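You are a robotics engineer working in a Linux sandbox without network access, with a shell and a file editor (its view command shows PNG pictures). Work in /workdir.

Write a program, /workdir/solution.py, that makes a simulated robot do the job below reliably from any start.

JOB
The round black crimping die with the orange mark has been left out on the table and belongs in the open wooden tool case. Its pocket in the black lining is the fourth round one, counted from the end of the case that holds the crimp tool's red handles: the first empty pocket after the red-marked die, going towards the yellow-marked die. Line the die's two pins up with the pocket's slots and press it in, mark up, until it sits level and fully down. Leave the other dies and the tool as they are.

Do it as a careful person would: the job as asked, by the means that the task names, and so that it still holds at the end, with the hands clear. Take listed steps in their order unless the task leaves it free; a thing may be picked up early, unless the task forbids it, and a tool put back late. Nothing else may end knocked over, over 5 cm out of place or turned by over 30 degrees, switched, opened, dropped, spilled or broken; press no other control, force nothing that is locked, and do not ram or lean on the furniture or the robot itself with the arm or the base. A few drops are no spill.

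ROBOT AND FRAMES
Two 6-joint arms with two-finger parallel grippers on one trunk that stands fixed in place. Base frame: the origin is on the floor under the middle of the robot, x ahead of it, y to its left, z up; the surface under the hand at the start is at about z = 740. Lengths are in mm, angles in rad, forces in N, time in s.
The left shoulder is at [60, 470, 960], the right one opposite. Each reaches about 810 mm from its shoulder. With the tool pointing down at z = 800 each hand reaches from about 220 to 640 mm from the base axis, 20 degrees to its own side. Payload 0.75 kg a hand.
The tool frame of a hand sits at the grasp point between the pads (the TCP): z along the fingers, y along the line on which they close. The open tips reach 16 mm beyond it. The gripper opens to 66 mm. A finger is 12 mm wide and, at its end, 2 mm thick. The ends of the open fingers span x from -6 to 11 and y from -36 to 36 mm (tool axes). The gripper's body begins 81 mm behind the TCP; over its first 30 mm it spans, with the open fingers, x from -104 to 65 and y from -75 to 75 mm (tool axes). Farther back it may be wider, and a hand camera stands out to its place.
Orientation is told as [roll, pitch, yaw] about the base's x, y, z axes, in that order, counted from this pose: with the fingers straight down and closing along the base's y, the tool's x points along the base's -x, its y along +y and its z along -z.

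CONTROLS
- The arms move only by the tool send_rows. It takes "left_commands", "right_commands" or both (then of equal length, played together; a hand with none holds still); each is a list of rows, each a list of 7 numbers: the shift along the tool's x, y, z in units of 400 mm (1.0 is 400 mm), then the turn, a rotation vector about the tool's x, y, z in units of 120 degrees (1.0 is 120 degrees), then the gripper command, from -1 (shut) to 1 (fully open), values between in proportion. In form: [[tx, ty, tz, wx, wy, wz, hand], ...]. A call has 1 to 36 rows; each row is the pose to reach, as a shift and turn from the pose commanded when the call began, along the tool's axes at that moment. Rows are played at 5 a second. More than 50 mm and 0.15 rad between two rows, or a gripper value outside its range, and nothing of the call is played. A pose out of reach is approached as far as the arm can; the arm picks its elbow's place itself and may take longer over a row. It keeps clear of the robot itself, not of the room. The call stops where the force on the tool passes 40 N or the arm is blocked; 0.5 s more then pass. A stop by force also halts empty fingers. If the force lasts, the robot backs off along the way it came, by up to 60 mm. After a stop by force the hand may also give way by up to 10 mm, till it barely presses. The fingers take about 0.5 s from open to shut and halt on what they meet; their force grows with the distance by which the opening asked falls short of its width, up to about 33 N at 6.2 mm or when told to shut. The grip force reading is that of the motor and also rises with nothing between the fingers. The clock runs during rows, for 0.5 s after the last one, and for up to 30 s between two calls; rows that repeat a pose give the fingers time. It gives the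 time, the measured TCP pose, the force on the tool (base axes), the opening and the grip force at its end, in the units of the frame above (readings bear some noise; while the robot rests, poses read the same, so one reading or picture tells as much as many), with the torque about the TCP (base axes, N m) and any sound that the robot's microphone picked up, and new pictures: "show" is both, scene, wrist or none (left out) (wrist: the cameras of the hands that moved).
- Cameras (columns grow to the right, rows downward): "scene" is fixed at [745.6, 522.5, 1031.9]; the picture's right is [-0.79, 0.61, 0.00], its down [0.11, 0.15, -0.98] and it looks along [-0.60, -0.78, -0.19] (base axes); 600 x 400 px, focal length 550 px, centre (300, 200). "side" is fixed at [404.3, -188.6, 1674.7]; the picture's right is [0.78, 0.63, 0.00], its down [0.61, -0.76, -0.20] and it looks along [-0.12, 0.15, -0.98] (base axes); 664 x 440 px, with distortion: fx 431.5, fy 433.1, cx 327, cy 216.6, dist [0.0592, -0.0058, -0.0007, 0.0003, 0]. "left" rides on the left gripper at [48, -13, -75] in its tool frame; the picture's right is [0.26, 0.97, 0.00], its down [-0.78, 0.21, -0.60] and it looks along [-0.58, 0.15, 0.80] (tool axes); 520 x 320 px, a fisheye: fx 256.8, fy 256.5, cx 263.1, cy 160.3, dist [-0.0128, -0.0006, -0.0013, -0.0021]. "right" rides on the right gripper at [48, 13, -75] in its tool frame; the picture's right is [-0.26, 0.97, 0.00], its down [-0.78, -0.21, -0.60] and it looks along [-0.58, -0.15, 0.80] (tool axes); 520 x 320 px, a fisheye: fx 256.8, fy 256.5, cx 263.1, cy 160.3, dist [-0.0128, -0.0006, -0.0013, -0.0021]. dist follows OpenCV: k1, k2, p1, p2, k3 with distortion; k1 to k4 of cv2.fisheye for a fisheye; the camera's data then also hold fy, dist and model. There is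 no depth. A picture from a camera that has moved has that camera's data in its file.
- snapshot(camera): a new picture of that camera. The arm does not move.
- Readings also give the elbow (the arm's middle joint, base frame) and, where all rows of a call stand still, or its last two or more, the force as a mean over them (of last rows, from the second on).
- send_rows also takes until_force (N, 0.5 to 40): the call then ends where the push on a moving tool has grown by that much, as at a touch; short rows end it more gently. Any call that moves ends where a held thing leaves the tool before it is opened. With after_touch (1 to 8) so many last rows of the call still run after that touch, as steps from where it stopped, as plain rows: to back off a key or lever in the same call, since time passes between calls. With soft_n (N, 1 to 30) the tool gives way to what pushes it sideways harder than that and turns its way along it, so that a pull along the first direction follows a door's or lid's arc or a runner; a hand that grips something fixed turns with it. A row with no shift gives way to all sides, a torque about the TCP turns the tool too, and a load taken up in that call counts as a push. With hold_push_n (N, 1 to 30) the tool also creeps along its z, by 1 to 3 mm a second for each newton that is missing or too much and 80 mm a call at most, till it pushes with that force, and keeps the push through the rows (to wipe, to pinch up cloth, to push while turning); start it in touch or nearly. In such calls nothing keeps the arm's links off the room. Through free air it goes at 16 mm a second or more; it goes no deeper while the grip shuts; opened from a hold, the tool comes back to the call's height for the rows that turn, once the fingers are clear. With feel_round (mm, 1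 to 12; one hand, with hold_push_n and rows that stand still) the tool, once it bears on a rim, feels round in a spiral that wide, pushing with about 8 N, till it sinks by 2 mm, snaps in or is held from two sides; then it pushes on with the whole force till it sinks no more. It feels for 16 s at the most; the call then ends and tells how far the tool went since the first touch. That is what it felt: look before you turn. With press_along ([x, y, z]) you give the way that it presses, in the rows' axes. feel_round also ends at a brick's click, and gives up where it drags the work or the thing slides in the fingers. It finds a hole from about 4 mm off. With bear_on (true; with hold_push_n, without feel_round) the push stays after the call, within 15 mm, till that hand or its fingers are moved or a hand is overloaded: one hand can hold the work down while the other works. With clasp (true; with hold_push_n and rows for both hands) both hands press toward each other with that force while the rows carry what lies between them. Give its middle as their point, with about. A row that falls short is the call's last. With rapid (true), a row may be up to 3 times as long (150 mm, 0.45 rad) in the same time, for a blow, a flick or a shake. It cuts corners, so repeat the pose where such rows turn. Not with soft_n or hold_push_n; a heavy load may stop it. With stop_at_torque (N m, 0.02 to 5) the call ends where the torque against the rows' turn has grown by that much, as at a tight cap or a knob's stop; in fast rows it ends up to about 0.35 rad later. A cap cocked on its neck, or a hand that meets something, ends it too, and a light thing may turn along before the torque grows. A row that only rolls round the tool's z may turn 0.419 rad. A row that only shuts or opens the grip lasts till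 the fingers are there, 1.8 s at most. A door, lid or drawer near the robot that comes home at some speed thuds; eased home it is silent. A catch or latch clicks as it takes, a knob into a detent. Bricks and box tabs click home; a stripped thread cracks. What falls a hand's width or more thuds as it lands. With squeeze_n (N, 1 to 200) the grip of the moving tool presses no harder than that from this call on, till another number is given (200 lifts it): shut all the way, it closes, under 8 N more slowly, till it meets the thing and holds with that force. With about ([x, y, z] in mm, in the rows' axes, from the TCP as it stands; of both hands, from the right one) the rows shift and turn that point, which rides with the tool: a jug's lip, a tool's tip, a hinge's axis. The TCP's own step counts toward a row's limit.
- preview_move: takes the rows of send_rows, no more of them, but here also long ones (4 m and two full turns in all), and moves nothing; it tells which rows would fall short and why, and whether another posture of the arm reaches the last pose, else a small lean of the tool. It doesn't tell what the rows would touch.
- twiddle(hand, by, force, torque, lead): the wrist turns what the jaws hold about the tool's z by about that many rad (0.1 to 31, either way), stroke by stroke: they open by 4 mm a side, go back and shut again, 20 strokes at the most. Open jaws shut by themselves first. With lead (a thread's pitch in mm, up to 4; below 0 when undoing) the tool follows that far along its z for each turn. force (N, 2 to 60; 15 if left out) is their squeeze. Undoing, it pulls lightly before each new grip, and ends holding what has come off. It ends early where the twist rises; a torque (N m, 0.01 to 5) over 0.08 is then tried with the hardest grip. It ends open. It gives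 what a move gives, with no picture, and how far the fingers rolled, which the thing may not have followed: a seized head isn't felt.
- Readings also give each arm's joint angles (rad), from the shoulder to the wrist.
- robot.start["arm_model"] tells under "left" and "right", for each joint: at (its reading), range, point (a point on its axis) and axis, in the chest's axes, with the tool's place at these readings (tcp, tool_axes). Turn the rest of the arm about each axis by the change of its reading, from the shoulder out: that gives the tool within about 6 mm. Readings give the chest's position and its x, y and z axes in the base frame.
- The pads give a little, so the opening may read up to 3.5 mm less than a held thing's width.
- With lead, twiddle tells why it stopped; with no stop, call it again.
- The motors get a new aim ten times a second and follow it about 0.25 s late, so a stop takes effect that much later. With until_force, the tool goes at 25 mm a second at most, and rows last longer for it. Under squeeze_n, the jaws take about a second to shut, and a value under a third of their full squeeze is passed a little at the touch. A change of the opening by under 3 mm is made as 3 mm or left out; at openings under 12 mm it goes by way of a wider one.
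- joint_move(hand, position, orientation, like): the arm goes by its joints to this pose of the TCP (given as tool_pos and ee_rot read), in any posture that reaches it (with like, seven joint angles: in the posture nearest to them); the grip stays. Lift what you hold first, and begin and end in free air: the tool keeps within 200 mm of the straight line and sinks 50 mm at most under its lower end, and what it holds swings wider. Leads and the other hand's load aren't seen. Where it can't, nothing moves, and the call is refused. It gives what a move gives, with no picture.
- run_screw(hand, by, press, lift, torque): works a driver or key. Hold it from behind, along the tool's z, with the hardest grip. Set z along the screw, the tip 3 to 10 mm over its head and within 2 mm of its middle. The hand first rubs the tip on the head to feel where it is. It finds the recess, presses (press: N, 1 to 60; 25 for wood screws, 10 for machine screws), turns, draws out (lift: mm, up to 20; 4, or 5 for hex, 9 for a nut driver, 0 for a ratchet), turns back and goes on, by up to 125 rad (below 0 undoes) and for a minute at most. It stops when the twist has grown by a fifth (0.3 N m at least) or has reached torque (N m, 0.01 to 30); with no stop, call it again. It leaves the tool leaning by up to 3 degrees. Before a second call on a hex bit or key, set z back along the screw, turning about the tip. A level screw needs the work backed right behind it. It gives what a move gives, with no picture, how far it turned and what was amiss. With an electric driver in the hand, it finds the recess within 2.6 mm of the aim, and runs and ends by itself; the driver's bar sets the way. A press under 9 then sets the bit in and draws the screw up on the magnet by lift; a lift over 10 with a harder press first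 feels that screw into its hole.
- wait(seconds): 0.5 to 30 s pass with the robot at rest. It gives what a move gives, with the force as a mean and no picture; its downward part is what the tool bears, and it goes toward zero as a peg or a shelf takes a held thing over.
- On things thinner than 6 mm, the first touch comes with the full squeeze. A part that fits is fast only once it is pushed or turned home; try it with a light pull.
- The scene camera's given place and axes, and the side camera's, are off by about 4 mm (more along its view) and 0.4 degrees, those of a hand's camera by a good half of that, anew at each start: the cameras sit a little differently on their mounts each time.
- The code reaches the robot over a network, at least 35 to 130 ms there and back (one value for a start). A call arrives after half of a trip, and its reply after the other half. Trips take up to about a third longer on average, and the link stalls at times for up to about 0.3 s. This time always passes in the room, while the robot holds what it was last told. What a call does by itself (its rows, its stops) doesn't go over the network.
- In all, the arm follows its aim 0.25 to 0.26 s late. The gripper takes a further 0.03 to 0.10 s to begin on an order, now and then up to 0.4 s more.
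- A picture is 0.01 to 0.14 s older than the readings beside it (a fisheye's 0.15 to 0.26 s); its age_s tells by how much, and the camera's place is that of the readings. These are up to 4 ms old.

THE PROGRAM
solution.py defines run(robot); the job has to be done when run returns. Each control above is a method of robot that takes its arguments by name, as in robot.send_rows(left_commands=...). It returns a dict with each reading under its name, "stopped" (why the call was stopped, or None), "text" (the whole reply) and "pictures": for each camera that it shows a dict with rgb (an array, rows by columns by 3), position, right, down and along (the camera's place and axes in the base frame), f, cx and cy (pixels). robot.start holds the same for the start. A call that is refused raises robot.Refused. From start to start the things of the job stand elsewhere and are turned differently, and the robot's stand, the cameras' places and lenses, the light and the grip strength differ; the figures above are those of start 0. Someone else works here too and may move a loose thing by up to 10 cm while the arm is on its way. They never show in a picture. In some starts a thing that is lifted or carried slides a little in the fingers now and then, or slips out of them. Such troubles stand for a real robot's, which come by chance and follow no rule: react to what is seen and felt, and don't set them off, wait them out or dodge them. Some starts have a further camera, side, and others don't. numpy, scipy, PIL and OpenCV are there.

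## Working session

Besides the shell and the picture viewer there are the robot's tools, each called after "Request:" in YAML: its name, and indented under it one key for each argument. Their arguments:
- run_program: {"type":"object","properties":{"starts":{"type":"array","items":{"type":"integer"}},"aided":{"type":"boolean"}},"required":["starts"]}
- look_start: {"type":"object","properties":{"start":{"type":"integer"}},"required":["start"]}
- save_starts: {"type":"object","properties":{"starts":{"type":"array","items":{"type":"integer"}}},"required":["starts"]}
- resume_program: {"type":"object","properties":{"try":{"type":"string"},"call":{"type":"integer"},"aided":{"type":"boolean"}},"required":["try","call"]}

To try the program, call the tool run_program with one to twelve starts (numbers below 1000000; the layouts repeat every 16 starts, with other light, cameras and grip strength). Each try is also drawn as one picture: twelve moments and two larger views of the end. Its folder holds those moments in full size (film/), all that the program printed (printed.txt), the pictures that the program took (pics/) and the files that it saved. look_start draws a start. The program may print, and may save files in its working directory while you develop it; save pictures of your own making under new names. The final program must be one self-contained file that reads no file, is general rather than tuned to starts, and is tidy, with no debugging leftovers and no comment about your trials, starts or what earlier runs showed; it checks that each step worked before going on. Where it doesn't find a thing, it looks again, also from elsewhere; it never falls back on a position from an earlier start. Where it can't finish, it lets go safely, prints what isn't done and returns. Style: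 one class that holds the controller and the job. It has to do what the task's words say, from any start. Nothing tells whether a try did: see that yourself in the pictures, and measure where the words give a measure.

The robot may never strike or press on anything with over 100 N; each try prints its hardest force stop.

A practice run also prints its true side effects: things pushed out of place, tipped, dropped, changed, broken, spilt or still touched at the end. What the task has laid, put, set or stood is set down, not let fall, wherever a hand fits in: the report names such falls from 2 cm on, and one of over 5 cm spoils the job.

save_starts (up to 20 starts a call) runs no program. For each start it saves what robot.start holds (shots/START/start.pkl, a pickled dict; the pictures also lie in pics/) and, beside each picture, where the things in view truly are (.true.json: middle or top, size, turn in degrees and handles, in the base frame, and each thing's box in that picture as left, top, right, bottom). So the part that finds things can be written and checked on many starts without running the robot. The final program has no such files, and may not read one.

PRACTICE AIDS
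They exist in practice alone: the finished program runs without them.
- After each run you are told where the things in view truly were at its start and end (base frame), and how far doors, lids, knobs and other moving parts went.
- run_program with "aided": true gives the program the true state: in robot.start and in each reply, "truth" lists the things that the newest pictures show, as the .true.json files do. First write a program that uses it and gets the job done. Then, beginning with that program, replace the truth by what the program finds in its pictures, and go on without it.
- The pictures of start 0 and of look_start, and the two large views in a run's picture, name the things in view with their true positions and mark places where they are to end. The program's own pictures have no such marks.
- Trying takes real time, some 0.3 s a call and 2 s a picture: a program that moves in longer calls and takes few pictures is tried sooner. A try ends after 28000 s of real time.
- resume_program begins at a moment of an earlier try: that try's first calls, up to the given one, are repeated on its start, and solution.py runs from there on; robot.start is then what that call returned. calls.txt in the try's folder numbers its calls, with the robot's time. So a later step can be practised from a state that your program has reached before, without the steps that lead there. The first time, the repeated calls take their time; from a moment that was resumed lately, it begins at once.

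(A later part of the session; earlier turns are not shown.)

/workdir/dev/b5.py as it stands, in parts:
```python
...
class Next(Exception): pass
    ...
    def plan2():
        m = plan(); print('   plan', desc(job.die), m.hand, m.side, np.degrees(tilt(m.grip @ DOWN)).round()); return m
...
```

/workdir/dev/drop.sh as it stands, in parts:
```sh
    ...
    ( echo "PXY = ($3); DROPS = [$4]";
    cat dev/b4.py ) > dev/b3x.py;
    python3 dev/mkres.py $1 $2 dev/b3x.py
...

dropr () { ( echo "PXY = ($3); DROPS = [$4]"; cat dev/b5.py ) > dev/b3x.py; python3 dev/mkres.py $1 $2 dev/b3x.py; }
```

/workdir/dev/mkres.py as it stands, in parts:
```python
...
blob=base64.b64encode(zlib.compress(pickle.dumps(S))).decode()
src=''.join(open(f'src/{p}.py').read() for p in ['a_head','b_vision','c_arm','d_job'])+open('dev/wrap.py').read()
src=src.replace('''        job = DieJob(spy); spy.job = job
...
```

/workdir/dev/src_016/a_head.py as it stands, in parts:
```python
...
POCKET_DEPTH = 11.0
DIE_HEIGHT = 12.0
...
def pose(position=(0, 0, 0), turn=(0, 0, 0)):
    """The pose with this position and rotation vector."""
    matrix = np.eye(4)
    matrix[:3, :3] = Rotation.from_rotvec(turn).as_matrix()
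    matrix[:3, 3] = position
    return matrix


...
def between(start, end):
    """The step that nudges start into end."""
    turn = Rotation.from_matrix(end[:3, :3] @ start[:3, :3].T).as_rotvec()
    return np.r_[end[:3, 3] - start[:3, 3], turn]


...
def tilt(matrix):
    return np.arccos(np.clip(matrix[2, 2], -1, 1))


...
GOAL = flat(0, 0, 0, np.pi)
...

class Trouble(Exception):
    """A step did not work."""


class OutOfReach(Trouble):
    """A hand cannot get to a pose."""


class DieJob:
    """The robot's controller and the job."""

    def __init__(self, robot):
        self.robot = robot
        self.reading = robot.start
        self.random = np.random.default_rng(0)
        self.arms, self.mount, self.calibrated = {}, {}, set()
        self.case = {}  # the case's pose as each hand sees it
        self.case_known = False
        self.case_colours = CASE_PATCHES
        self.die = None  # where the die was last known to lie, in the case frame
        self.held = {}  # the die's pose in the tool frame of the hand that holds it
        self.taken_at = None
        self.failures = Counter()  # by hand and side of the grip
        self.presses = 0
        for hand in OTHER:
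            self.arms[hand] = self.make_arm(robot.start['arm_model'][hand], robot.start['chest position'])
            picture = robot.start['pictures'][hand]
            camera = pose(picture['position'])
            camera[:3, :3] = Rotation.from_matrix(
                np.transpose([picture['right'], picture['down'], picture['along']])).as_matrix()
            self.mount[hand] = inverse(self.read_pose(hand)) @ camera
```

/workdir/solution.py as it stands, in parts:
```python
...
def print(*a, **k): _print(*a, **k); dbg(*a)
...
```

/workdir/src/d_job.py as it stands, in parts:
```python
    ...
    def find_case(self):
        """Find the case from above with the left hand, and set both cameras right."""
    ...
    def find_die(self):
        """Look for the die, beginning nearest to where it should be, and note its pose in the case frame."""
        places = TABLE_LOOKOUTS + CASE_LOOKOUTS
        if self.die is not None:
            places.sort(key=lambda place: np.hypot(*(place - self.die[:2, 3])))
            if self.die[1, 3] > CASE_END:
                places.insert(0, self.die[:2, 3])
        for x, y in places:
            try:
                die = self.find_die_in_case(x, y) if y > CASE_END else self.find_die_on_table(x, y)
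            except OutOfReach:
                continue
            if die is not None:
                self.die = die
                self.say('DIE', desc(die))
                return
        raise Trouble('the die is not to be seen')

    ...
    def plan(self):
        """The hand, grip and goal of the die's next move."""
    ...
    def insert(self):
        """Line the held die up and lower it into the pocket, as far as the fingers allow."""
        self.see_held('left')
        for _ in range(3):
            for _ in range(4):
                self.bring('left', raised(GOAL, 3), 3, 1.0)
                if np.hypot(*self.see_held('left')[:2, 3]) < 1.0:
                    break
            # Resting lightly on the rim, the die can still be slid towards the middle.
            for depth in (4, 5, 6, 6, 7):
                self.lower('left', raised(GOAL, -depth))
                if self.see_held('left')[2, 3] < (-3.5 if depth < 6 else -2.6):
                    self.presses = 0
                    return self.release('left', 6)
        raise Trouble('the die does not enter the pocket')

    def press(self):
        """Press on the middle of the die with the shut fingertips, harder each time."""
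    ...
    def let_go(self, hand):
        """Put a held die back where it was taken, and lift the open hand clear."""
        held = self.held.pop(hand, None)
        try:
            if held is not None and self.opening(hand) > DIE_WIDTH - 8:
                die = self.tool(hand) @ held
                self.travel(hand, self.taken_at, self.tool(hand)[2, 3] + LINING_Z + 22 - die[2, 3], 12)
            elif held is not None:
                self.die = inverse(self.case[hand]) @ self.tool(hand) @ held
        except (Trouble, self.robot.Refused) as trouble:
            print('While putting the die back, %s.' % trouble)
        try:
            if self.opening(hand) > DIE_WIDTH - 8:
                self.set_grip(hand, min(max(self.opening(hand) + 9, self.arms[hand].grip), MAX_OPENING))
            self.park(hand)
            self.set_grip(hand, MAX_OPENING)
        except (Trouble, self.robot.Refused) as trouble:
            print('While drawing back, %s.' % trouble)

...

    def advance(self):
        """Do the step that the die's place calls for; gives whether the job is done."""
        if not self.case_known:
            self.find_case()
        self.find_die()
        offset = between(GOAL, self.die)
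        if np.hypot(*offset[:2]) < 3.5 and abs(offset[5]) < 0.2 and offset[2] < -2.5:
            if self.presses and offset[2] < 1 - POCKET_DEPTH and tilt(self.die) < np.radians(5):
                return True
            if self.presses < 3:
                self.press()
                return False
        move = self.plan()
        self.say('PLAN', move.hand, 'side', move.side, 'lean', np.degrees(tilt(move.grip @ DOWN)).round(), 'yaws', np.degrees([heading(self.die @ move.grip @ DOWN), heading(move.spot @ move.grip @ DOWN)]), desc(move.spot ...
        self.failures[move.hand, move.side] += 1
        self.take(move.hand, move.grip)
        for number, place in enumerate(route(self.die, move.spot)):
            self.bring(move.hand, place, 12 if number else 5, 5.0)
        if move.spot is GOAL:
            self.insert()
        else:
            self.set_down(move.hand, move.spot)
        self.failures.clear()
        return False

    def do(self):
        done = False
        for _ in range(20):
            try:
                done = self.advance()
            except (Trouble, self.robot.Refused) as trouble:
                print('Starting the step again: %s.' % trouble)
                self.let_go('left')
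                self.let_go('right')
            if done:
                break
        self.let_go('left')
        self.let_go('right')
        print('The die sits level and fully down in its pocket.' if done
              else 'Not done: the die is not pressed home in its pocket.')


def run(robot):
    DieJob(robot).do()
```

```bash
cd /workdir && for r in runs/01[06]_start*; do echo -n "$r: "; grep " DIE " $r/debug.txt | tail -2 | cut -c1-70 | tr '\n' '|'; grep -c pressed $r/debug.txt; done; grep -h pressed runs/01[06]_start*/debug.txt
```

```text
runs/010_start10: 116 DIE [ -1.1  -0.7 -11.9] rpy [  1.8  -3.3 179.7]|137 DIE [ -0.7  -0.7 -11.9] rpy [  1.2  -2.7 179.6]|1
runs/010_start15: 464 DIE [ -0.7  -1.6 -11.9] rpy [   1.2   -2.6 -179.5]|488 DIE [ -0.2  -1.6 -12.2] rpy [   0.7   -2.9 -179.7]|1
runs/010_start2: 220 DIE [  0.6  -0.3 -11.6] rpy [  2.8  -2.1 179.3]|238 DIE [  1.3  -0.6 -11.7] rpy [  1.   -2.9 179.4]|1
runs/010_start3: 91 DIE [ -1.5  -0.7 -11.9] rpy [  0.2  -2.4 178.9]|111 DIE [ -1.   -1.2 -12.3] rpy [  0.8  -2.6 178.2]|1
runs/010_start5: 186 DIE [ -0.    1.  -11.6] rpy [   0.3   -3.3 -179.7]|206 DIE [  0.6   0.8 -11.6] rpy [   0.3   -2.6 -179.5]|1
runs/010_start6: 113 DIE [ -1.6   0.2 -12. ] rpy [  0.8  -2.4 179.6]|132 DIE [ -1.4  -0.4 -12. ] rpy [  1.1  -2.6 179.3]|1
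runs/016_start20: 95 DIE [ -1.3  -0.2 -12.1] rpy [  0.2  -2.4 179.9]|113 DIE [ -1.   -0.4 -12.3] rpy [   0.1   -2.2 -179.9]|1
runs/016_start23: 137 DIE [ -0.2  -1.7 -12.1] rpy [  1.2  -2.  179.9]|158 DIE [  0.1  -1.8 -12. ] rpy [  1.5  -2.6 179.6]|1
runs/016_start24: 91 DIE [  0.5   0.2 -12.1] rpy [  1.   -2.2 179.6]|109 DIE [  0.8  -0.2 -11.7] rpy [  2.2  -2.3 179.3]|1
runs/016_start25: 84 DIE [ -1.4   1.1 -12. ] rpy [   0.4   -2.3 -179.6]|103 DIE [ -0.1  -0.6 -12. ] rpy [   1.5   -2.5 -179.9]|1
runs/016_start28: 141 DIE [ -1.5  -0.9 -12. ] rpy [  0.2  -2.1 179.6]|159 DIE [ -1.3  -1.5 -11.9] rpy [  1.   -2.4 179.6]|1
runs/016_start29: 127 DIE [ -1.1   1.  -11.8] rpy [  1.6  -2.9 179.1]|147 DIE [ -1.3   0.9 -12.1] rpy [  1.2  -3.9 179.6]|1
127 pressed [-12.5, 8.0, 18.7] [-12.13, 7.73, 18.47]
477 pressed [-7.4, 7.6, 20.4] [-8.2, 7.43, 18.68]
228 pressed [-7.6, 6.4, 20.3] [-8.87, 7.55, 20.42]
101 pressed [-14.5, 13.5, 19.6] [-11.61, 11.2, 19.61]
196 pressed [-11.7, 10.2, 20.0] [-8.76, 7.45, 20.1]
122 pressed [-11.8, 15.0, 20.3] [-10.2, 12.54, 20.46]
103 pressed [0.6, -0.4, 21.9] [-0.02, 0.82, 21.3]
148 pressed [-13.4, 14.7, 18.8] [-14.47, 14.85, 18.11]
99 pressed [-14.3, 11.5, 18.1] [-12.91, 10.7, 19.15]
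93 pressed [-6.4, 5.0, 20.3] [-11.05, 9.19, 19.82]
149 pressed [-4.6, 4.6, 20.0] [-4.82, 4.9, 18.88]
137 pressed [-3.8, 5.0, 19.5] [-8.41, 9.35, 19.39]
```

```bash
cd /workdir && python3 - <<'EOF'
import re
def sub(p,old,new,n=1):
    s=open(p).read(); assert s.count(old)>=1,(p,old); 
    if n: assert s.count(old)==n,(p,old,s.count(old))
    open(p,'w').write(s.replace(old,new))
a,b,c,d=['src/%s.py'%n for n in ('a_head','b_vision','c_arm','d_job')]
sub(a,'''class Trouble(Exception):
    """A step did not work."""


class OutOfReach(Trouble):
    """A hand cannot get to a pose."""


class DieJob:
    """The robot's controller and the job."""
''','''class DieJob:
    """The robot's controller and the job. A step that does not work raises RuntimeError."""
''')
sub(a,'''        self.reading = robot.start
''','''        self.reading = robot.start
        self.troubles = (RuntimeError, robot.Refused, np.linalg.LinAlgError, cv2.error)
''')
sub(a,'''        self.presses = 0
''','''        self.presses = 0
        self.seated = False
''')
s=open(a).read().rstrip('\n')+'\n'; open(a,'w').write(s)
sub(d,'''            except OutOfReach:
                continue
''','''            except RuntimeError as trouble:
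                if not self.case_known:
                    raise
                print('Looking from elsewhere: %s.' % trouble)
                continue
''')
sub(d,'(Trouble, self.robot.Refused)','self.troubles',3)
s=open(d).read()
old=s[s.index('    def advance(self):'):s.index('        move = self.plan()')]
sub(d,old,'''    def advance(self):
        """Do the step that the die's place calls for; gives whether there is no more to do."""
        if not self.case_known:
            self.find_case()
        self.find_die()
        offset = between(GOAL, self.die)
        if np.hypot(*offset[:2]) < 3.5 and abs(offset[5]) < 0.2 and offset[2] < -2.5:
            self.seated = self.presses > 0 and offset[2] < 0.3 - POCKET_DEPTH and tilt(self.die) < np.radians(6)
            if not self.seated and self.presses < 3:
                self.press()
                return False
            # A die that sticks is taken out again, if enough of it stands out to be gripped.
            if offset[2] < 4 - DIE_HEIGHT:
                return True
''')
s=open(d).read()
old=s[s.index('    def do(self):'):s.index('def run(robot)')]
sub(d,old,'''    def do(self):
        for _ in range(20):
            try:
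                if self.advance():
                    break
            except self.troubles as trouble:
                print('Starting the step again: %s.' % trouble)
                self.let_go('left')
                self.let_go('right')
        self.let_go('left')
        self.let_go('right')
        print('The die sits level and fully down in its pocket.' if self.seated
              else 'Not done: the die is not pressed home in its pocket.')


''')
for p in (b,c,d):
    s=open(p).read(); s=re.sub(r'raise (Trouble|OutOfReach)\(','raise RuntimeError(',s); open(p,'w').write(s)
for p in ('dev/b4.py','dev/b5.py','dev/plan2.py'):
    s=open(p).read(); open(p,'w').write(s.replace('Trouble','RuntimeError'))
EOF
cat > final.sh <<'EOF'
cd /workdir; cat src/a_head.py src/b_vision.py src/c_arm.py src/d_job.py | grep -v '^ *self\.say(\|^ *fit\.score = score' > solution.py; python3 -m py_compile solution.py; rm -rf __pycache__
EOF
bash final.sh; grep -n "Trouble\|OutOfReach\|say\|desc(" solution.py; awk 'length>116 {print FILENAME": "FNR": "length}' solution.py; python3 -m pyflakes solution.py; python3 -m pycodestyle --max-line-length=120 solution.py | head; grep -n -B3 -A3 "# ---- " solution.py | head -80
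```

```text
354-            camera[:3, :3] = Rotation.from_matrix(
355-                np.transpose([picture['right'], picture['down'], picture['along']])).as_matrix()
356-            self.mount[hand] = inverse(self.read_pose(hand)) @ camera
357:    # ---- seeing
358-
359-    def make_view(self, hand, picture):
360-        """A picture with its lens, its camera's pose as read and the pixels that can be used."""
--
579-        fit = self.refine(views, lambda *_: DIE_TOP_EDGES, rough, sigma, (4, 3, 2, 1.5))
580-        good = score > 0.6 and fit.share > 0.6 and fit.count > 15 or fit.share > 0.85 and fit.count > 40
581-        return fit if good and self.is_orange(views[0], fit.pose) else None
582:    # ---- moving
583-
584-    def opening(self, hand):
585-        return self.reading[hand + '_opening']
--
784-        return self.make_view(hand, self.robot.snapshot(camera=hand)['pictures'][hand])
785-
786-
787:    # ---- finding
788-
789-    def hover(self, hand, x, y, height, yaw=0.0, lean=0.0):
790-        """Bring the open hand over this place of the case frame, with the other hand out of the way."""
--
917-            self.held[hand] = fit.pose
918-        return view.tool @ self.held[hand]
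919-
920:    # ---- planning (in the case frame)
921-
922-    def can_work(self, hand, tool, spare):
923-        return is_clear(tool, 0.8 * spare) and self.posture(hand, self.case[hand] @ tool, spare) is not None
--
1009-                return min(moves, key=lambda move: move.cost)
1010-        raise RuntimeError('neither hand finds a way to take the die')
1011-
1012:    # ---- handling
1013-
1014-    def take(self, hand, grip):
1015-        """Close the fingers on the die, steering by the hand's camera."""
--
1118-        except self.troubles as trouble:
1119-            print('While drawing back, %s.' % trouble)
1120-
1121:    # ---- the job
1122-
1123-    def advance(self):
1124-        """Do the step that the die's place calls for; gives whether there is no more to do."""
python3.13: No module named pyflakes
python3.13: No module named pycodestyle
```

```bash
cd /workdir && python3 - <<'EOF'
for n in ('a_head','b_vision','c_arm','d_job'):
    p='src/%s.py'%n; s=open(p).read().strip('\n')+'\n'
    if n!='a_head': s='\n'+s
    open(p,'w').write(s)
EOF
bash final.sh; python3 - <<'EOF'
import ast,re,collections
src=open('/workdir/solution.py').read(); t=ast.parse(src)
words=collections.Counter(re.findall(r'[A-Za-z_]\w*',src))
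names=set()
for n in ast.walk(t):
    if isinstance(n,ast.FunctionDef): names.add(n.name)
    if isinstance(n,ast.Name) and isinstance(n.ctx,ast.Store): names.add(n.id)
    if isinstance(n,ast.Attribute) and isinstance(n.ctx,ast.Store): names.add(n.attr)
print('single use:',[n for n in names if words[n]<2])
for f in ast.walk(t):
    if isinstance(f,ast.FunctionDef):
        st={n.id for n in ast.walk(f) if isinstance(n,ast.Name) and isinstance(n.ctx,ast.Store)}|{a.arg for a in f.args.args}
        ld={n.id for n in ast.walk(f) if isinstance(n,ast.Name) and isinstance(n.ctx,ast.Load)}
        if st-ld-{'_'}: print(f.name,st-ld-{'_'})
print(max(map(len,src.split('\n'))),len(src.split('\n')))
EOF
grep -n "open(\|pickle\|truth" solution.py; md5sum solution.py
```

```text
single use: ['__init__']
114 1167
d095fc67235a21a9c1b7898b2f9a5130  solution.py
```

Request:
run_program:
  starts: [1008,1009,1010,1011,1012,1013,1014,1015]

```text
start 1008: the program ran to its end; ended at 196 s after 124 calls; force stops 0; side effects: none; picture: runs/022_start1008/film.png
truly, at the start (base frame, mm): orange marked die middle [461.0, -288.0, 746.0], turned -53.0 degrees; fourth die pocket top [390.0, 77.0, 751.0], turned -90.0 degrees; test set power switch middle [631.0, -466.0, 889.0], turned to -14.0 degrees (shut -14.0, open 14.0); small hex key middle [393.0, -102.0, 752.0], turned -90.0 degrees; red marked die middle [391.0, 113.0, 757.0], turned -90.0 degrees; yellow marked die middle [390.0, 2.0, 757.0], turned -90.0 degrees; locator die middle [382.0, -37.0, 757.0], turned -90.0 degrees; crimp tool case middle [427.0, 44.0, 755.0], turned -90.0 degrees; spare screw packet middle [417.0, -72.0, 757.0], turned -90.0 degrees; crimp tool handle middle [439.0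, 133.0, 759.0], turned to -0.0 degrees (shut 0.0, open 13.0); crimp ram middle [455.0, -55.0, 758.0], slid to -0.0 (shut 0.0, open 4.0); crimp gauge middle [466.0, 110.0, 753.0], turned -84.0 degrees; crimp tool middle [472.0, 45.0, 759.0], turned -90.0 degrees; second case latch middle [667.0, -79.0, 900.0], turned to 84.0 degrees (shut 0.0, open 110.0); instruction sheet middle [586.0, 34.0, 824.0], its own corners [[642.0, -108.0, 876.0], [642.0, 176.0, 876.0], [530.0, 176.0, 772.0], [530.0, -108.0, 773.0]], 76% lying open; test phone cord middle [425.0, 279.0, 769.0]
truly, at the end (base frame, mm): orange marked die middle [391.0, 76.0, 757.0], turned -90.0 degrees; fourth die pocket top [390.0, 77.0, 751.0], turned -90.0 degrees; green tie wire middle [405.0, 421.0, 758.0]; test phone cord middle [425.0, 279.0, 769.0]; gun lever middle [404.0, 473.0, 753.0], turned to -0.0 degrees (shut 0.0, open 20.0); carton lid middle [491.0, 352.0, 775.0], turned to 238.7 degrees (shut 0.0, open 240.0); termination gun middle [422.0, 477.0, 753.0], turned -90.0 degrees; phone hook switch middle [500.0, 290.0, 780.0], slid to 0.0 (shut 0.0, open 8.0); wire hook middle [429.0, 513.0, 751.0], turned -56.0 degrees; outer fold of the carton lid middle [489.0, 384.0, 741.0], turned to 0.7 degrees (shut -58.0, open 150.0); phone carton middle [493.0, 279.0, 775.0], turned -90.0 degrees; test phone middle [501.0, 286.0, 771.0], turned -90.0 degrees; small hex key middle [393.0, -102.0, 752.0], turned -90.0 degrees; test set power switch middle [631.0, -466.0, 889.0], turned to -14.0 degrees (shut -14.0, open 14.0); clamp screw middle [447.0, 601.0, 756.0], turned to -0.0 degrees (shut 0.0, open 360.0); spare screw packet middle [417.0, -72.0, 757.0], turned -90.0 degrees
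truly, parts that move: test set power switch turns from -14 (shut) to 14 (open) degrees: -14 at the start, -14 to -14 on the way, -14 at the end; crimp tool handle turns from 0 (shut) to 13 (open) degrees: -0 at the start, -0 to -0 on the way, -0 at the end; crimp ram slides from 0 (shut) to 4 (open) mm: -0 at the start, -0 to -0 on the way, -0 at the end; second case latch turns from 0 (shut) to 110 (open) degrees: 84 at the start, 84 to 84 on the way, 84 at the end; case lid turns from 0 (shut) to 137 (open) degrees: 137 at the start, 137 to 137 on the way, 137 at the end; gun lever turns from 0 (shut) to 20 (open) degrees: -0 at the start, -0 to -0 on the way, -0 at the end; carton lid turns from 0 (shut) to 240 (open) degrees: 238.7 at the start, 238.7 to 238.7 on the way, 238.7 at the end; outer fold of the carton lid turns from -58 (shut) to 150 (open) degrees: 0.7 at the start, 0.7 to 0.7 on the way, 0.7 at the end
Starting the step again: the right hand has lost its hold on the die.
The die sits level and fully down in its pocket.

start 1009: the program ran to its end; ended at 217 s after 146 calls; force stops 0; side effects: none; picture: runs/022_start1009/film.png
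truly, at the start (base frame, mm): orange marked die middle [513.0, -209.0, 746.0], turned 55.0 degrees; fourth die pocket top [390.0, 177.0, 751.0], turned -90.0 degrees; red marked die middle [391.0, 213.0, 757.0], turned -90.0 degrees; yellow marked die middle [390.0, 102.0, 757.0], turned -90.0 degrees; crimp tool case middle [427.0, 144.0, 755.0], turned -90.0 degrees; crimp tool handle middle [439.0, 233.0, 759.0], turned to -0.0 degrees (shut 0.0, open 13.0); crimp tool middle [472.0, 145.0, 759.0], turned -90.0 degrees; crimp gauge middle [466.0, 210.0, 753.0], turned -84.0 degrees; locator die middle [382.0, 63.0, 757.0], turned -90.0 degrees; instruction sheet middle [586.0, 134.0, 824.0], its own corners [[642.0, -8.0, 876.0], [642.0, 276.0, 876.0], [530.0, 276.0, 772.0], [530.0, -8.0, 773.0]], 76% lying open; case lid middle [592.0, 144.0, 821.0], turned to 137.0 degrees (shut 0.0, open 137.0); crimp ram middle [455.0, 45.0, 758.0], slid to -0.0 (shut 0.0, open 4.0); spare screw packet middle [417.0, 28.0, 757.0], turned -90.0 degrees; small hex key middle [393.0, -2.0, 752.0], turned -90.0 degrees; test phone cord middle [425.0, 379.0, 769.0]; first case latch middle [667.0, 261.0, 900.0], turned to 84.0 degrees (shut 0.0, open 110.0)
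truly, at the end (base frame, mm): orange marked die middle [392.0, 175.0, 757.0], turned -90.0 degrees; fourth die pocket top [389.0, 177.0, 751.0], turned -90.0 degrees; test phone cord middle [425.0, 379.0, 769.0]; phone hook switch middle [500.0, 390.0, 780.0], slid to 0.0 (shut 0.0, open 8.0); red jumper wire middle [431.0, 361.0, 745.0]; carton lid middle [491.0, 452.0, 775.0], turned to 238.7 degrees (shut 0.0, open 240.0); phone carton middle [493.0, 379.0, 775.0], turned -90.0 degrees; green tie wire middle [405.0, 521.0, 758.0]; test phone middle [501.0, 386.0, 771.0], turned -90.0 degrees; red marked die middle [391.0, 213.0, 757.0], turned -90.0 degrees; crimp tool handle middle [438.0, 232.0, 759.0], turned to -0.0 degrees (shut 0.0, open 13.0); test set power switch middle [631.0, -366.0, 889.0], turned to -14.0 degrees (shut -14.0, open 14.0); outer fold of the carton lid middle [489.0, 484.0, 741.0], turned to 0.7 degrees (shut -58.0, open 150.0); gun lever middle [404.0, 573.0, 753.0], turned to -0.0 degrees (shut 0.0, open 20.0); termination gun middle [423.0, 577.0, 753.0], turned -90.0 degrees; mode dial middle [612.0, -486.0, 890.0], turned to -100.0 degrees (shut -100.0, open 50.0)
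truly, parts that move: crimp tool handle turns from 0 (shut) to 13 (open) degrees: -0 at the start, -0 to -0 on the way, -0 at the end; case lid turns from 0 (shut) to 137 (open) degrees: 137 at the start, 137 to 137 on the way, 137 at the end; crimp ram slides from 0 (shut) to 4 (open) mm: -0 at the start, -0 to -0 on the way, -0 at the end; first case latch turns from 0 (shut) to 110 (open) degrees: 84 at the start, 84 to 84 on the way, 84 at the end; phone hook switch slides from 0 (shut) to 8 (open) mm: 0 at the start, 0 to 0 on the way, 0 at the end; carton lid turns from 0 (shut) to 240 (open) degrees: 238.7 at the start, 238.7 to 238.7 on the way, 238.7 at the end; test set power switch turns from -14 (shut) to 14 (open) degrees: -14 at the start, -14 to -14 on the way, -14 at the end; gun lever turns from 0 (shut) to 20 (open) degrees: -0 at the start, -0 to -0 on the way, -0 at the end
Starting the step again: the die is not seen where it was.
Starting the step again: the left hand has lost its hold on the die.
The die sits level and fully down in its pocket.

start 1010: the program ran to its end; ended at 160 s after 106 calls; force stops 0; side effects: none; picture: runs/022_start1010/film.png
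truly, at the start (base frame, mm): orange marked die middle [608.0, -224.0, 746.0], turned 135.0 degrees; fourth die pocket top [440.0, 127.0, 751.0], turned -90.0 degrees; red marked die middle [441.0, 163.0, 757.0], turned -90.0 degrees; yellow marked die middle [440.0, 52.0, 757.0], turned -90.0 degrees; locator die middle [432.0, 13.0, 757.0], turned -90.0 degrees; crimp tool case middle [477.0, 94.0, 755.0], turned -90.0 degrees; crimp tool handle middle [489.0, 183.0, 759.0], turned to -0.0 degrees (shut 0.0, open 13.0); crimp gauge middle [516.0, 160.0, 753.0], turned -84.0 degrees; spare screw packet middle [467.0, -22.0, 757.0], turned -90.0 degrees; crimp tool middle [522.0, 95.0, 759.0], turned -90.0 degrees; crimp ram middle [505.0, -5.0, 758.0], slid to -0.0 (shut 0.0, open 4.0); small hex key middle [443.0, -52.0, 752.0], turned -90.0 degrees; test phone cord middle [475.0, 329.0, 769.0]; red jumper wire middle [481.0, 311.0, 745.0]; instruction sheet middle [636.0, 84.0, 824.0], its own corners [[692.0, -58.0, 876.0], [692.0, 226.0, 876.0], [580.0, 226.0, 772.0], [580.0, -58.0, 773.0]], 76% lying open; case lid middle [642.0, 94.0, 821.0], turned to 137.0 degrees (shut 0.0, open 137.0)
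truly, at the end (base frame, mm): orange marked die middle [441.0, 125.0, 757.0], turned -90.0 degrees; fourth die pocket top [440.0, 127.0, 751.0], turned -90.0 degrees; test phone cord middle [475.0, 329.0, 769.0]; green tie wire middle [455.0, 471.0, 758.0]; red jumper wire middle [481.0, 311.0, 745.0]; carton lid middle [541.0, 401.0, 775.0], turned to 238.7 degrees (shut 0.0, open 240.0); gun lever middle [454.0, 523.0, 753.0], turned to -0.0 degrees (shut 0.0, open 20.0); phone hook switch middle [550.0, 340.0, 780.0], slid to 0.0 (shut 0.0, open 8.0); termination gun middle [473.0, 527.0, 753.0], turned -90.0 degrees; phone carton middle [543.0, 329.0, 775.0], turned -90.0 degrees; test phone middle [551.0, 336.0, 771.0], turned -90.0 degrees; outer fold of the carton lid middle [539.0, 434.0, 741.0], turned to 0.7 degrees (shut -58.0, open 150.0); wire hook middle [479.0, 563.0, 751.0], turned -56.0 degrees; red marked die middle [441.0, 163.0, 757.0], turned -90.0 degrees; crimp tool handle middle [489.0, 182.0, 759.0], turned to -0.0 degrees (shut 0.0, open 13.0); three key middle [643.0, 325.0, 803.0], slid to -0.0 (shut 0.0, open 2.0)
truly, parts that move: crimp tool handle turns from 0 (shut) to 13 (open) degrees: -0 at the start, -0 to -0 on the way, -0 at the end; crimp ram slides from 0 (shut) to 4 (open) mm: -0 at the start, -0 to -0 on the way, -0 at the end; case lid turns from 0 (shut) to 137 (open) degrees: 137 at the start, 137 to 137 on the way, 137 at the end; carton lid turns from 0 (shut) to 240 (open) degrees: 238.7 at the start, 238.7 to 238.7 on the way, 238.7 at the end; gun lever turns from 0 (shut) to 20 (open) degrees: -0 at the start, -0 to -0 on the way, -0 at the end; phone hook switch slides from 0 (shut) to 8 (open) mm: 0 at the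 start, 0 to 0 on the way, 0 at the end; outer fold of the carton lid turns from -58 (shut) to 150 (open) degrees: 0.7 at the start, 0.7 to 0.7 on the way, 0.7 at the end; test set power switch turns from -14 (shut) to 14 (open) degrees: -14 at the start, -14 to -14 on the way, -14 at the end
The die sits level and fully down in its pocket.

start 1011: the program ran to its end; ended at 157 s after 107 calls; force stops 0; side effects: none; picture: runs/022_start1011/film.png
truly, at the start (base frame, mm): orange marked die middle [564.0, -249.0, 746.0], turned -39.0 degrees; fourth die pocket top [440.0, 127.0, 751.0], turned -90.0 degrees; small hex key middle [443.0, -52.0, 752.0], turned -90.0 degrees; red marked die middle [441.0, 163.0, 757.0], turned -90.0 degrees; yellow marked die middle [440.0, 52.0, 757.0], turned -90.0 degrees; locator die middle [432.0, 13.0, 757.0], turned -90.0 degrees; spare screw packet middle [467.0, -22.0, 757.0], turned -90.0 degrees; crimp tool case middle [477.0, 94.0, 755.0], turned -90.0 degrees; crimp tool handle middle [489.0, 183.0, 759.0], turned to -0.0 degrees (shut 0.0, open 13.0); crimp gauge middle [516.0, 160.0, 753.0], turned -84.0 degrees; crimp tool middle [522.0, 95.0, 759.0], turned -90.0 degrees; crimp ram middle [505.0, -5.0, 758.0], slid to -0.0 (shut 0.0, open 4.0); instruction sheet middle [636.0, 84.0, 824.0], its own corners [[692.0, -58.0, 876.0], [692.0, 226.0, 876.0], [580.0, 226.0, 772.0], [580.0, -58.0, 773.0]], 76% lying open; test phone cord middle [475.0, 329.0, 769.0]; case lid middle [642.0, 94.0, 821.0], turned to 137.0 degrees (shut 0.0, open 137.0); test set power switch middle [681.0, -416.0, 889.0], turned to -14.0 degrees (shut -14.0, open 14.0)
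truly, at the end (base frame, mm): orange marked die middle [441.0, 125.0, 757.0], turned -90.0 degrees; fourth die pocket top [440.0, 127.0, 751.0], turned -90.0 degrees; test phone cord middle [475.0, 329.0, 769.0]; green tie wire middle [455.0, 471.0, 758.0]; red jumper wire middle [481.0, 311.0, 745.0]; carton lid middle [541.0, 401.0, 775.0], turned to 238.7 degrees (shut 0.0, open 240.0); phone hook switch middle [550.0, 340.0, 780.0], slid to 0.0 (shut 0.0, open 8.0); gun lever middle [454.0, 523.0, 753.0], turned to -0.0 degrees (shut 0.0, open 20.0); phone carton middle [543.0, 329.0, 775.0], turned -90.0 degrees; termination gun middle [473.0, 527.0, 753.0], turned -90.0 degrees; test phone middle [551.0, 336.0, 771.0], turned -90.0 degrees; outer fold of the carton lid middle [539.0, 434.0, 741.0], turned to 0.7 degrees (shut -58.0, open 150.0); red marked die middle [441.0, 163.0, 757.0], turned -90.0 degrees; star key middle [610.0, 348.0, 803.0], slid to -0.0 (shut 0.0, open 2.0); zero key middle [610.0, 336.0, 803.0], slid to -0.0 (shut 0.0, open 2.0); wire hook middle [479.0, 563.0, 751.0], turned -56.0 degrees
truly, parts that move: crimp tool handle turns from 0 (shut) to 13 (open) degrees: -0 at the start, -0 to -0 on the way, -0 at the end; crimp ram slides from 0 (shut) to 4 (open) mm: -0 at the start, -0 to -0 on the way, -0 at the end; case lid turns from 0 (shut) to 137 (open) degrees: 137 at the start, 137 to 137 on the way, 137 at the end; test set power switch turns from -14 (shut) to 14 (open) degrees: -14 at the start, -14 to -14 on the way, -14 at the end; carton lid turns from 0 (shut) to 240 (open) degrees: 238.7 at the start, 238.7 to 238.7 on the way, 238.7 at the end; phone hook switch slides from 0 (shut) to 8 (open) mm: 0 at the start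, 0 to 0 on the way, 0 at the end; gun lever turns from 0 (shut) to 20 (open) degrees: -0 at the start, -0 to -0 on the way, -0 at the end; outer fold of the carton lid turns from -58 (shut) to 150 (open) degrees: 0.7 at the start, 0.7 to 0.7 on the way, 0.7 at the end
The die sits level and fully down in its pocket.

start 1012: the program ran to its end; ended at 154 s after 108 calls; force stops 0; side effects: none; picture: runs/022_start1012/film.png
truly, at the start (base frame, mm): orange marked die middle [550.0, -267.0, 746.0], turned -70.0 degrees; fourth die pocket top [390.0, 127.0, 751.0], turned -90.0 degrees; yellow marked die middle [390.0, 52.0, 757.0], turned -90.0 degrees; locator die middle [382.0, 13.0, 757.0], turned -90.0 degrees; red marked die middle [391.0, 163.0, 757.0], turned -90.0 degrees; spare screw packet middle [417.0, -22.0, 757.0], turned -90.0 degrees; crimp tool case middle [427.0, 94.0, 755.0], turned -90.0 degrees; small hex key middle [393.0, -52.0, 752.0], turned -90.0 degrees; crimp ram middle [455.0, -5.0, 758.0], slid to -0.0 (shut 0.0, open 4.0); crimp tool middle [472.0, 95.0, 759.0], turned -90.0 degrees; crimp tool handle middle [439.0, 183.0, 759.0], turned to -0.0 degrees (shut 0.0, open 13.0); crimp gauge middle [466.0, 160.0, 753.0], turned -84.0 degrees; test set power switch middle [631.0, -416.0, 889.0], turned to -14.0 degrees (shut -14.0, open 14.0); instruction sheet middle [586.0, 84.0, 824.0], its own corners [[642.0, -58.0, 876.0], [642.0, 226.0, 876.0], [530.0, 226.0, 772.0], [530.0, -58.0, 773.0]], 76% lying open; case lid middle [592.0, 94.0, 821.0], turned to 137.0 degrees (shut 0.0, open 137.0); second case latch middle [667.0, -29.0, 900.0], turned to 84.0 degrees (shut 0.0, open 110.0)
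truly, at the end (base frame, mm): orange marked die middle [391.0, 125.0, 757.0], turned -90.0 degrees; fourth die pocket top [390.0, 127.0, 751.0], turned -90.0 degrees; test phone cord middle [425.0, 329.0, 769.0]; green tie wire middle [405.0, 471.0, 758.0]; carton lid middle [491.0, 402.0, 775.0], turned to 238.7 degrees (shut 0.0, open 240.0); phone hook switch middle [500.0, 340.0, 780.0], slid to 0.0 (shut 0.0, open 8.0); red jumper wire middle [431.0, 311.0, 745.0]; phone carton middle [493.0, 329.0, 775.0], turned -90.0 degrees; gun lever middle [404.0, 523.0, 753.0], turned to -0.0 degrees (shut 0.0, open 20.0); test phone middle [501.0, 336.0, 771.0], turned -90.0 degrees; termination gun middle [423.0, 527.0, 753.0], turned -90.0 degrees; outer fold of the carton lid middle [489.0, 434.0, 741.0], turned to 0.7 degrees (shut -58.0, open 150.0); wire hook middle [429.0, 563.0, 751.0], turned -56.0 degrees; test set power switch middle [631.0, -416.0, 889.0], turned to -14.0 degrees (shut -14.0, open 14.0); crimp tool handle middle [439.0, 183.0, 759.0], turned to -0.0 degrees (shut 0.0, open 13.0); red marked die middle [391.0, 163.0, 757.0], turned -90.0 degrees
truly, parts that move: crimp ram slides from 0 (shut) to 4 (open) mm: -0 at the start, -0 to -0 on the way, -0 at the end; crimp tool handle turns from 0 (shut) to 13 (open) degrees: -0 at the start, -0 to -0 on the way, -0 at the end; test set power switch turns from -14 (shut) to 14 (open) degrees: -14 at the start, -14 to -14 on the way, -14 at the end; case lid turns from 0 (shut) to 137 (open) degrees: 137 at the start, 137 to 137 on the way, 137 at the end; second case latch turns from 0 (shut) to 110 (open) degrees: 84 at the start, 84 to 84 on the way, 84 at the end; mode dial turns from -100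 (shut) to 50 (open) degrees: -100 at the start, -100 to -100 on the way, -100 at the end; carton lid turns from 0 (shut) to 240 (open) degrees: 238.7 at the start, 238.7 to 238.7 on the way, 238.7 at the end; phone hook switch slides from 0 (shut) to 8 (open) mm: 0 at the start, 0 to 0 on the way, 0 at the end
The die sits level and fully down in its pocket.

start 1013: the program ran to its end; ended at 164 s after 113 calls; force stops 0; side effects: none; picture: runs/022_start1013/film.png
truly, at the start (base frame, mm): orange marked die middle [479.0, -172.0, 746.0], turned -8.0 degrees; fourth die pocket top [440.0, 177.0, 751.0], turned -90.0 degrees; yellow marked die middle [440.0, 102.0, 757.0], turned -90.0 degrees; small hex key middle [443.0, -2.0, 752.0], turned -90.0 degrees; red marked die middle [441.0, 213.0, 757.0], turned -90.0 degrees; locator die middle [432.0, 63.0, 757.0], turned -90.0 degrees; crimp tool case middle [477.0, 144.0, 755.0], turned -90.0 degrees; spare screw packet middle [467.0, 28.0, 757.0], turned -90.0 degrees; crimp tool handle middle [489.0, 233.0, 759.0], turned to -0.0 degrees (shut 0.0, open 13.0); crimp tool middle [522.0, 145.0, 759.0], turned -90.0 degrees; crimp ram middle [505.0, 45.0, 758.0], slid to -0.0 (shut 0.0, open 4.0); crimp gauge middle [516.0, 210.0, 753.0], turned -84.0 degrees; instruction sheet middle [636.0, 134.0, 824.0], its own corners [[692.0, -8.0, 876.0], [692.0, 276.0, 876.0], [580.0, 276.0, 772.0], [580.0, -8.0, 773.0]], 76% lying open; test phone cord middle [475.0, 379.0, 769.0]; case lid middle [642.0, 144.0, 821.0], turned to 137.0 degrees (shut 0.0, open 137.0); test set power switch middle [681.0, -366.0, 889.0], turned to -14.0 degrees (shut -14.0, open 14.0)
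truly, at the end (base frame, mm): orange marked die middle [442.0, 176.0, 757.0], turned -90.0 degrees; fourth die pocket top [440.0, 177.0, 751.0], turned -90.0 degrees; test phone cord middle [475.0, 379.0, 769.0]; red jumper wire middle [481.0, 361.0, 745.0]; green tie wire middle [455.0, 521.0, 758.0]; phone hook switch middle [550.0, 390.0, 780.0], slid to 0.0 (shut 0.0, open 8.0); carton lid middle [541.0, 451.0, 775.0], turned to 238.7 degrees (shut 0.0, open 240.0); red marked die middle [441.0, 213.0, 757.0], turned -90.0 degrees; phone carton middle [543.0, 379.0, 775.0], turned -90.0 degrees; crimp tool handle middle [489.0, 233.0, 759.0], turned to -0.0 degrees (shut 0.0, open 13.0); test phone middle [551.0, 386.0, 771.0], turned -90.0 degrees; gun lever middle [454.0, 573.0, 753.0], turned to -0.0 degrees (shut 0.0, open 20.0); zero key middle [610.0, 386.0, 803.0], slid to -0.0 (shut 0.0, open 2.0); hash key middle [610.0, 375.0, 803.0], slid to -0.0 (shut 0.0, open 2.0); termination gun middle [473.0, 577.0, 753.0], turned -90.0 degrees; outer fold of the carton lid middle [539.0, 484.0, 741.0], turned to 0.7 degrees (shut -58.0, open 150.0)
truly, parts that move: crimp tool handle turns from 0 (shut) to 13 (open) degrees: -0 at the start, -0 to -0 on the way, -0 at the end; crimp ram slides from 0 (shut) to 4 (open) mm: -0 at the start, -0 to -0 on the way, -0 at the end; case lid turns from 0 (shut) to 137 (open) degrees: 137 at the start, 137 to 137 on the way, 137 at the end; test set power switch turns from -14 (shut) to 14 (open) degrees: -14 at the start, -14 to -14 on the way, -14 at the end; second case latch turns from 0 (shut) to 110 (open) degrees: 84 at the start, 84 to 84.1 on the way, 84.1 at the end; phone hook switch slides from 0 (shut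) to 8 (open) mm: 0 at the start, 0 to 0 on the way, 0 at the end; carton lid turns from 0 (shut) to 240 (open) degrees: 238.7 at the start, 238.7 to 238.7 on the way, 238.7 at the end; gun lever turns from 0 (shut) to 20 (open) degrees: -0 at the start, -0 to -0 on the way, -0 at the end
The die sits level and fully down in its pocket.

start 1014: the program ran to its end; ended at 157 s after 105 calls; force stops 0; side effects: none; picture: runs/022_start1014/film.png
truly, at the start (base frame, mm): orange marked die middle [542.0, -311.0, 746.0], turned 168.0 degrees; fourth die pocket top [440.0, 77.0, 751.0], turned -90.0 degrees; red marked die middle [441.0, 113.0, 757.0], turned -90.0 degrees; small hex key middle [443.0, -102.0, 752.0], turned -90.0 degrees; yellow marked die middle [440.0, 2.0, 757.0], turned -90.0 degrees; crimp tool handle middle [489.0, 133.0, 759.0], turned to -0.0 degrees (shut 0.0, open 13.0); crimp tool case middle [477.0, 45.0, 755.0], turned -90.0 degrees; locator die middle [432.0, -37.0, 757.0], turned -90.0 degrees; spare screw packet middle [467.0, -72.0, 757.0], turned -90.0 degrees; crimp gauge middle [516.0, 110.0, 753.0], turned -84.0 degrees; crimp ram middle [505.0, -54.0, 758.0], slid to -0.0 (shut 0.0, open 4.0); crimp tool middle [522.0, 45.0, 759.0], turned -90.0 degrees; test phone cord middle [475.0, 279.0, 769.0]; test set power switch middle [681.0, -466.0, 889.0], turned to -14.0 degrees (shut -14.0, open 14.0); second case latch middle [717.0, -79.0, 900.0], turned to 84.0 degrees (shut 0.0, open 110.0); instruction sheet middle [636.0, 34.0, 824.0], its own corners [[692.0, -108.0, 876.0], [691.0, 176.0, 876.0], [580.0, 176.0, 772.0], [580.0, -108.0, 773.0]], 76% lying open
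truly, at the end (base frame, mm): orange marked die middle [440.0, 76.0, 757.0], turned -90.0 degrees; fourth die pocket top [440.0, 77.0, 751.0], turned -90.0 degrees; green tie wire middle [455.0, 421.0, 758.0]; test phone cord middle [475.0, 279.0, 769.0]; gun lever middle [454.0, 473.0, 753.0], turned to -0.0 degrees (shut 0.0, open 20.0); termination gun middle [472.0, 477.0, 753.0], turned -90.0 degrees; carton lid middle [541.0, 352.0, 775.0], turned to 238.7 degrees (shut 0.0, open 240.0); wire hook middle [479.0, 513.0, 751.0], turned -56.0 degrees; phone hook switch middle [550.0, 290.0, 780.0], slid to 0.0 (shut 0.0, open 8.0); outer fold of the carton lid middle [539.0, 384.0, 741.0], turned to 0.7 degrees (shut -58.0, open 150.0); phone carton middle [543.0, 279.0, 775.0], turned -90.0 degrees; test phone middle [551.0, 286.0, 771.0], turned -90.0 degrees; small hex key middle [443.0, -102.0, 752.0], turned -90.0 degrees; clamp screw middle [497.0, 601.0, 756.0], turned to -0.0 degrees (shut 0.0, open 360.0); gun lever middle [593.0, 484.0, 753.0], turned to -0.0 degrees (shut 0.0, open 20.0); spare screw packet middle [467.0, -72.0, 757.0], turned -90.0 degrees
truly, parts that move: crimp tool handle turns from 0 (shut) to 13 (open) degrees: -0 at the start, -0 to -0 on the way, -0 at the end; crimp ram slides from 0 (shut) to 4 (open) mm: -0 at the start, -0 to -0 on the way, -0 at the end; test set power switch turns from -14 (shut) to 14 (open) degrees: -14 at the start, -14 to -14 on the way, -14 at the end; second case latch turns from 0 (shut) to 110 (open) degrees: 84 at the start, 84 to 84 on the way, 84 at the end; case lid turns from 0 (shut) to 137 (open) degrees: 137 at the start, 137 to 137 on the way, 137 at the end; gun lever turns from 0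 (shut) to 20 (open) degrees: -0 at the start, -0 to -0 on the way, -0 at the end; carton lid turns from 0 (shut) to 240 (open) degrees: 238.7 at the start, 238.7 to 238.7 on the way, 238.7 at the end; outer fold of the carton lid turns from -58 (shut) to 150 (open) degrees: 0.7 at the start, 0.7 to 0.7 on the way, 0.7 at the end
The die sits level and fully down in its pocket.

start 1015: the program ran to its end; ended at 154 s after 102 calls; force stops 0; side effects: none; picture: runs/022_start1015/film.png
truly, at the start (base frame, mm): orange marked die middle [563.0, -268.0, 746.0], turned 108.0 degrees; fourth die pocket top [440.0, 77.0, 751.0], turned -90.0 degrees; red marked die middle [441.0, 113.0, 757.0], turned -90.0 degrees; yellow marked die middle [440.0, 2.0, 757.0], turned -90.0 degrees; small hex key middle [443.0, -102.0, 752.0], turned -90.0 degrees; locator die middle [432.0, -37.0, 757.0], turned -90.0 degrees; crimp tool case middle [477.0, 45.0, 755.0], turned -90.0 degrees; spare screw packet middle [467.0, -72.0, 757.0], turned -90.0 degrees; crimp tool handle middle [489.0, 133.0, 759.0], turned to -0.0 degrees (shut 0.0, open 13.0); test set power switch middle [681.0, -466.0, 889.0], turned to -14.0 degrees (shut -14.0, open 14.0); crimp gauge middle [516.0, 110.0, 753.0], turned -84.0 degrees; crimp ram middle [505.0, -54.0, 758.0], slid to -0.0 (shut 0.0, open 4.0); crimp tool middle [522.0, 45.0, 759.0], turned -90.0 degrees; test phone cord middle [475.0, 279.0, 769.0]; second case latch middle [717.0, -79.0, 900.0], turned to 84.0 degrees (shut 0.0, open 110.0); red jumper wire middle [481.0, 261.0, 745.0]
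truly, at the end (base frame, mm): orange marked die middle [440.0, 76.0, 757.0], turned -90.0 degrees; fourth die pocket top [440.0, 77.0, 751.0], turned -90.0 degrees; green tie wire middle [455.0, 421.0, 758.0]; gun lever middle [454.0, 473.0, 753.0], turned to -0.0 degrees (shut 0.0, open 20.0); test phone cord middle [475.0, 279.0, 769.0]; termination gun middle [472.0, 477.0, 753.0], turned -90.0 degrees; carton lid middle [541.0, 352.0, 775.0], turned to 238.7 degrees (shut 0.0, open 240.0); wire hook middle [479.0, 513.0, 751.0], turned -56.0 degrees; red jumper wire middle [481.0, 261.0, 745.0]; phone hook switch middle [550.0, 290.0, 780.0], slid to 0.0 (shut 0.0, open 8.0); outer fold of the carton lid middle [539.0, 384.0, 741.0], turned to 0.7 degrees (shut -58.0, open 150.0); phone carton middle [543.0, 279.0, 775.0], turned -90.0 degrees; test phone middle [551.0, 286.0, 771.0], turned -90.0 degrees; small hex key middle [443.0, -102.0, 752.0], turned -90.0 degrees; clamp screw middle [497.0, 601.0, 756.0], turned to -0.0 degrees (shut 0.0, open 360.0); gun lever middle [593.0, 484.0, 753.0], turned to -0.0 degrees (shut 0.0, open 20.0)
truly, parts that move: crimp tool handle turns from 0 (shut) to 13 (open) degrees: -0 at the start, -0 to -0 on the way, -0 at the end; test set power switch turns from -14 (shut) to 14 (open) degrees: -14 at the start, -14 to -14 on the way, -14 at the end; crimp ram slides from 0 (shut) to 4 (open) mm: -0 at the start, -0 to -0 on the way, -0 at the end; second case latch turns from 0 (shut) to 110 (open) degrees: 84 at the start, 84 to 84 on the way, 84 at the end; case lid turns from 0 (shut) to 137 (open) degrees: 137 at the start, 137 to 137 on the way, 137 at the end; gun lever turns from 0 (shut) to 20 (open) degrees: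 -0 at the start, -0 to -0 on the way, -0 at the end; carton lid turns from 0 (shut) to 240 (open) degrees: 238.7 at the start, 238.7 to 238.7 on the way, 238.7 at the end; phone hook switch slides from 0 (shut) to 8 (open) mm: 0 at the start, 0 to 0 on the way, 0 at the end
The die sits level and fully down in its pocket.
```

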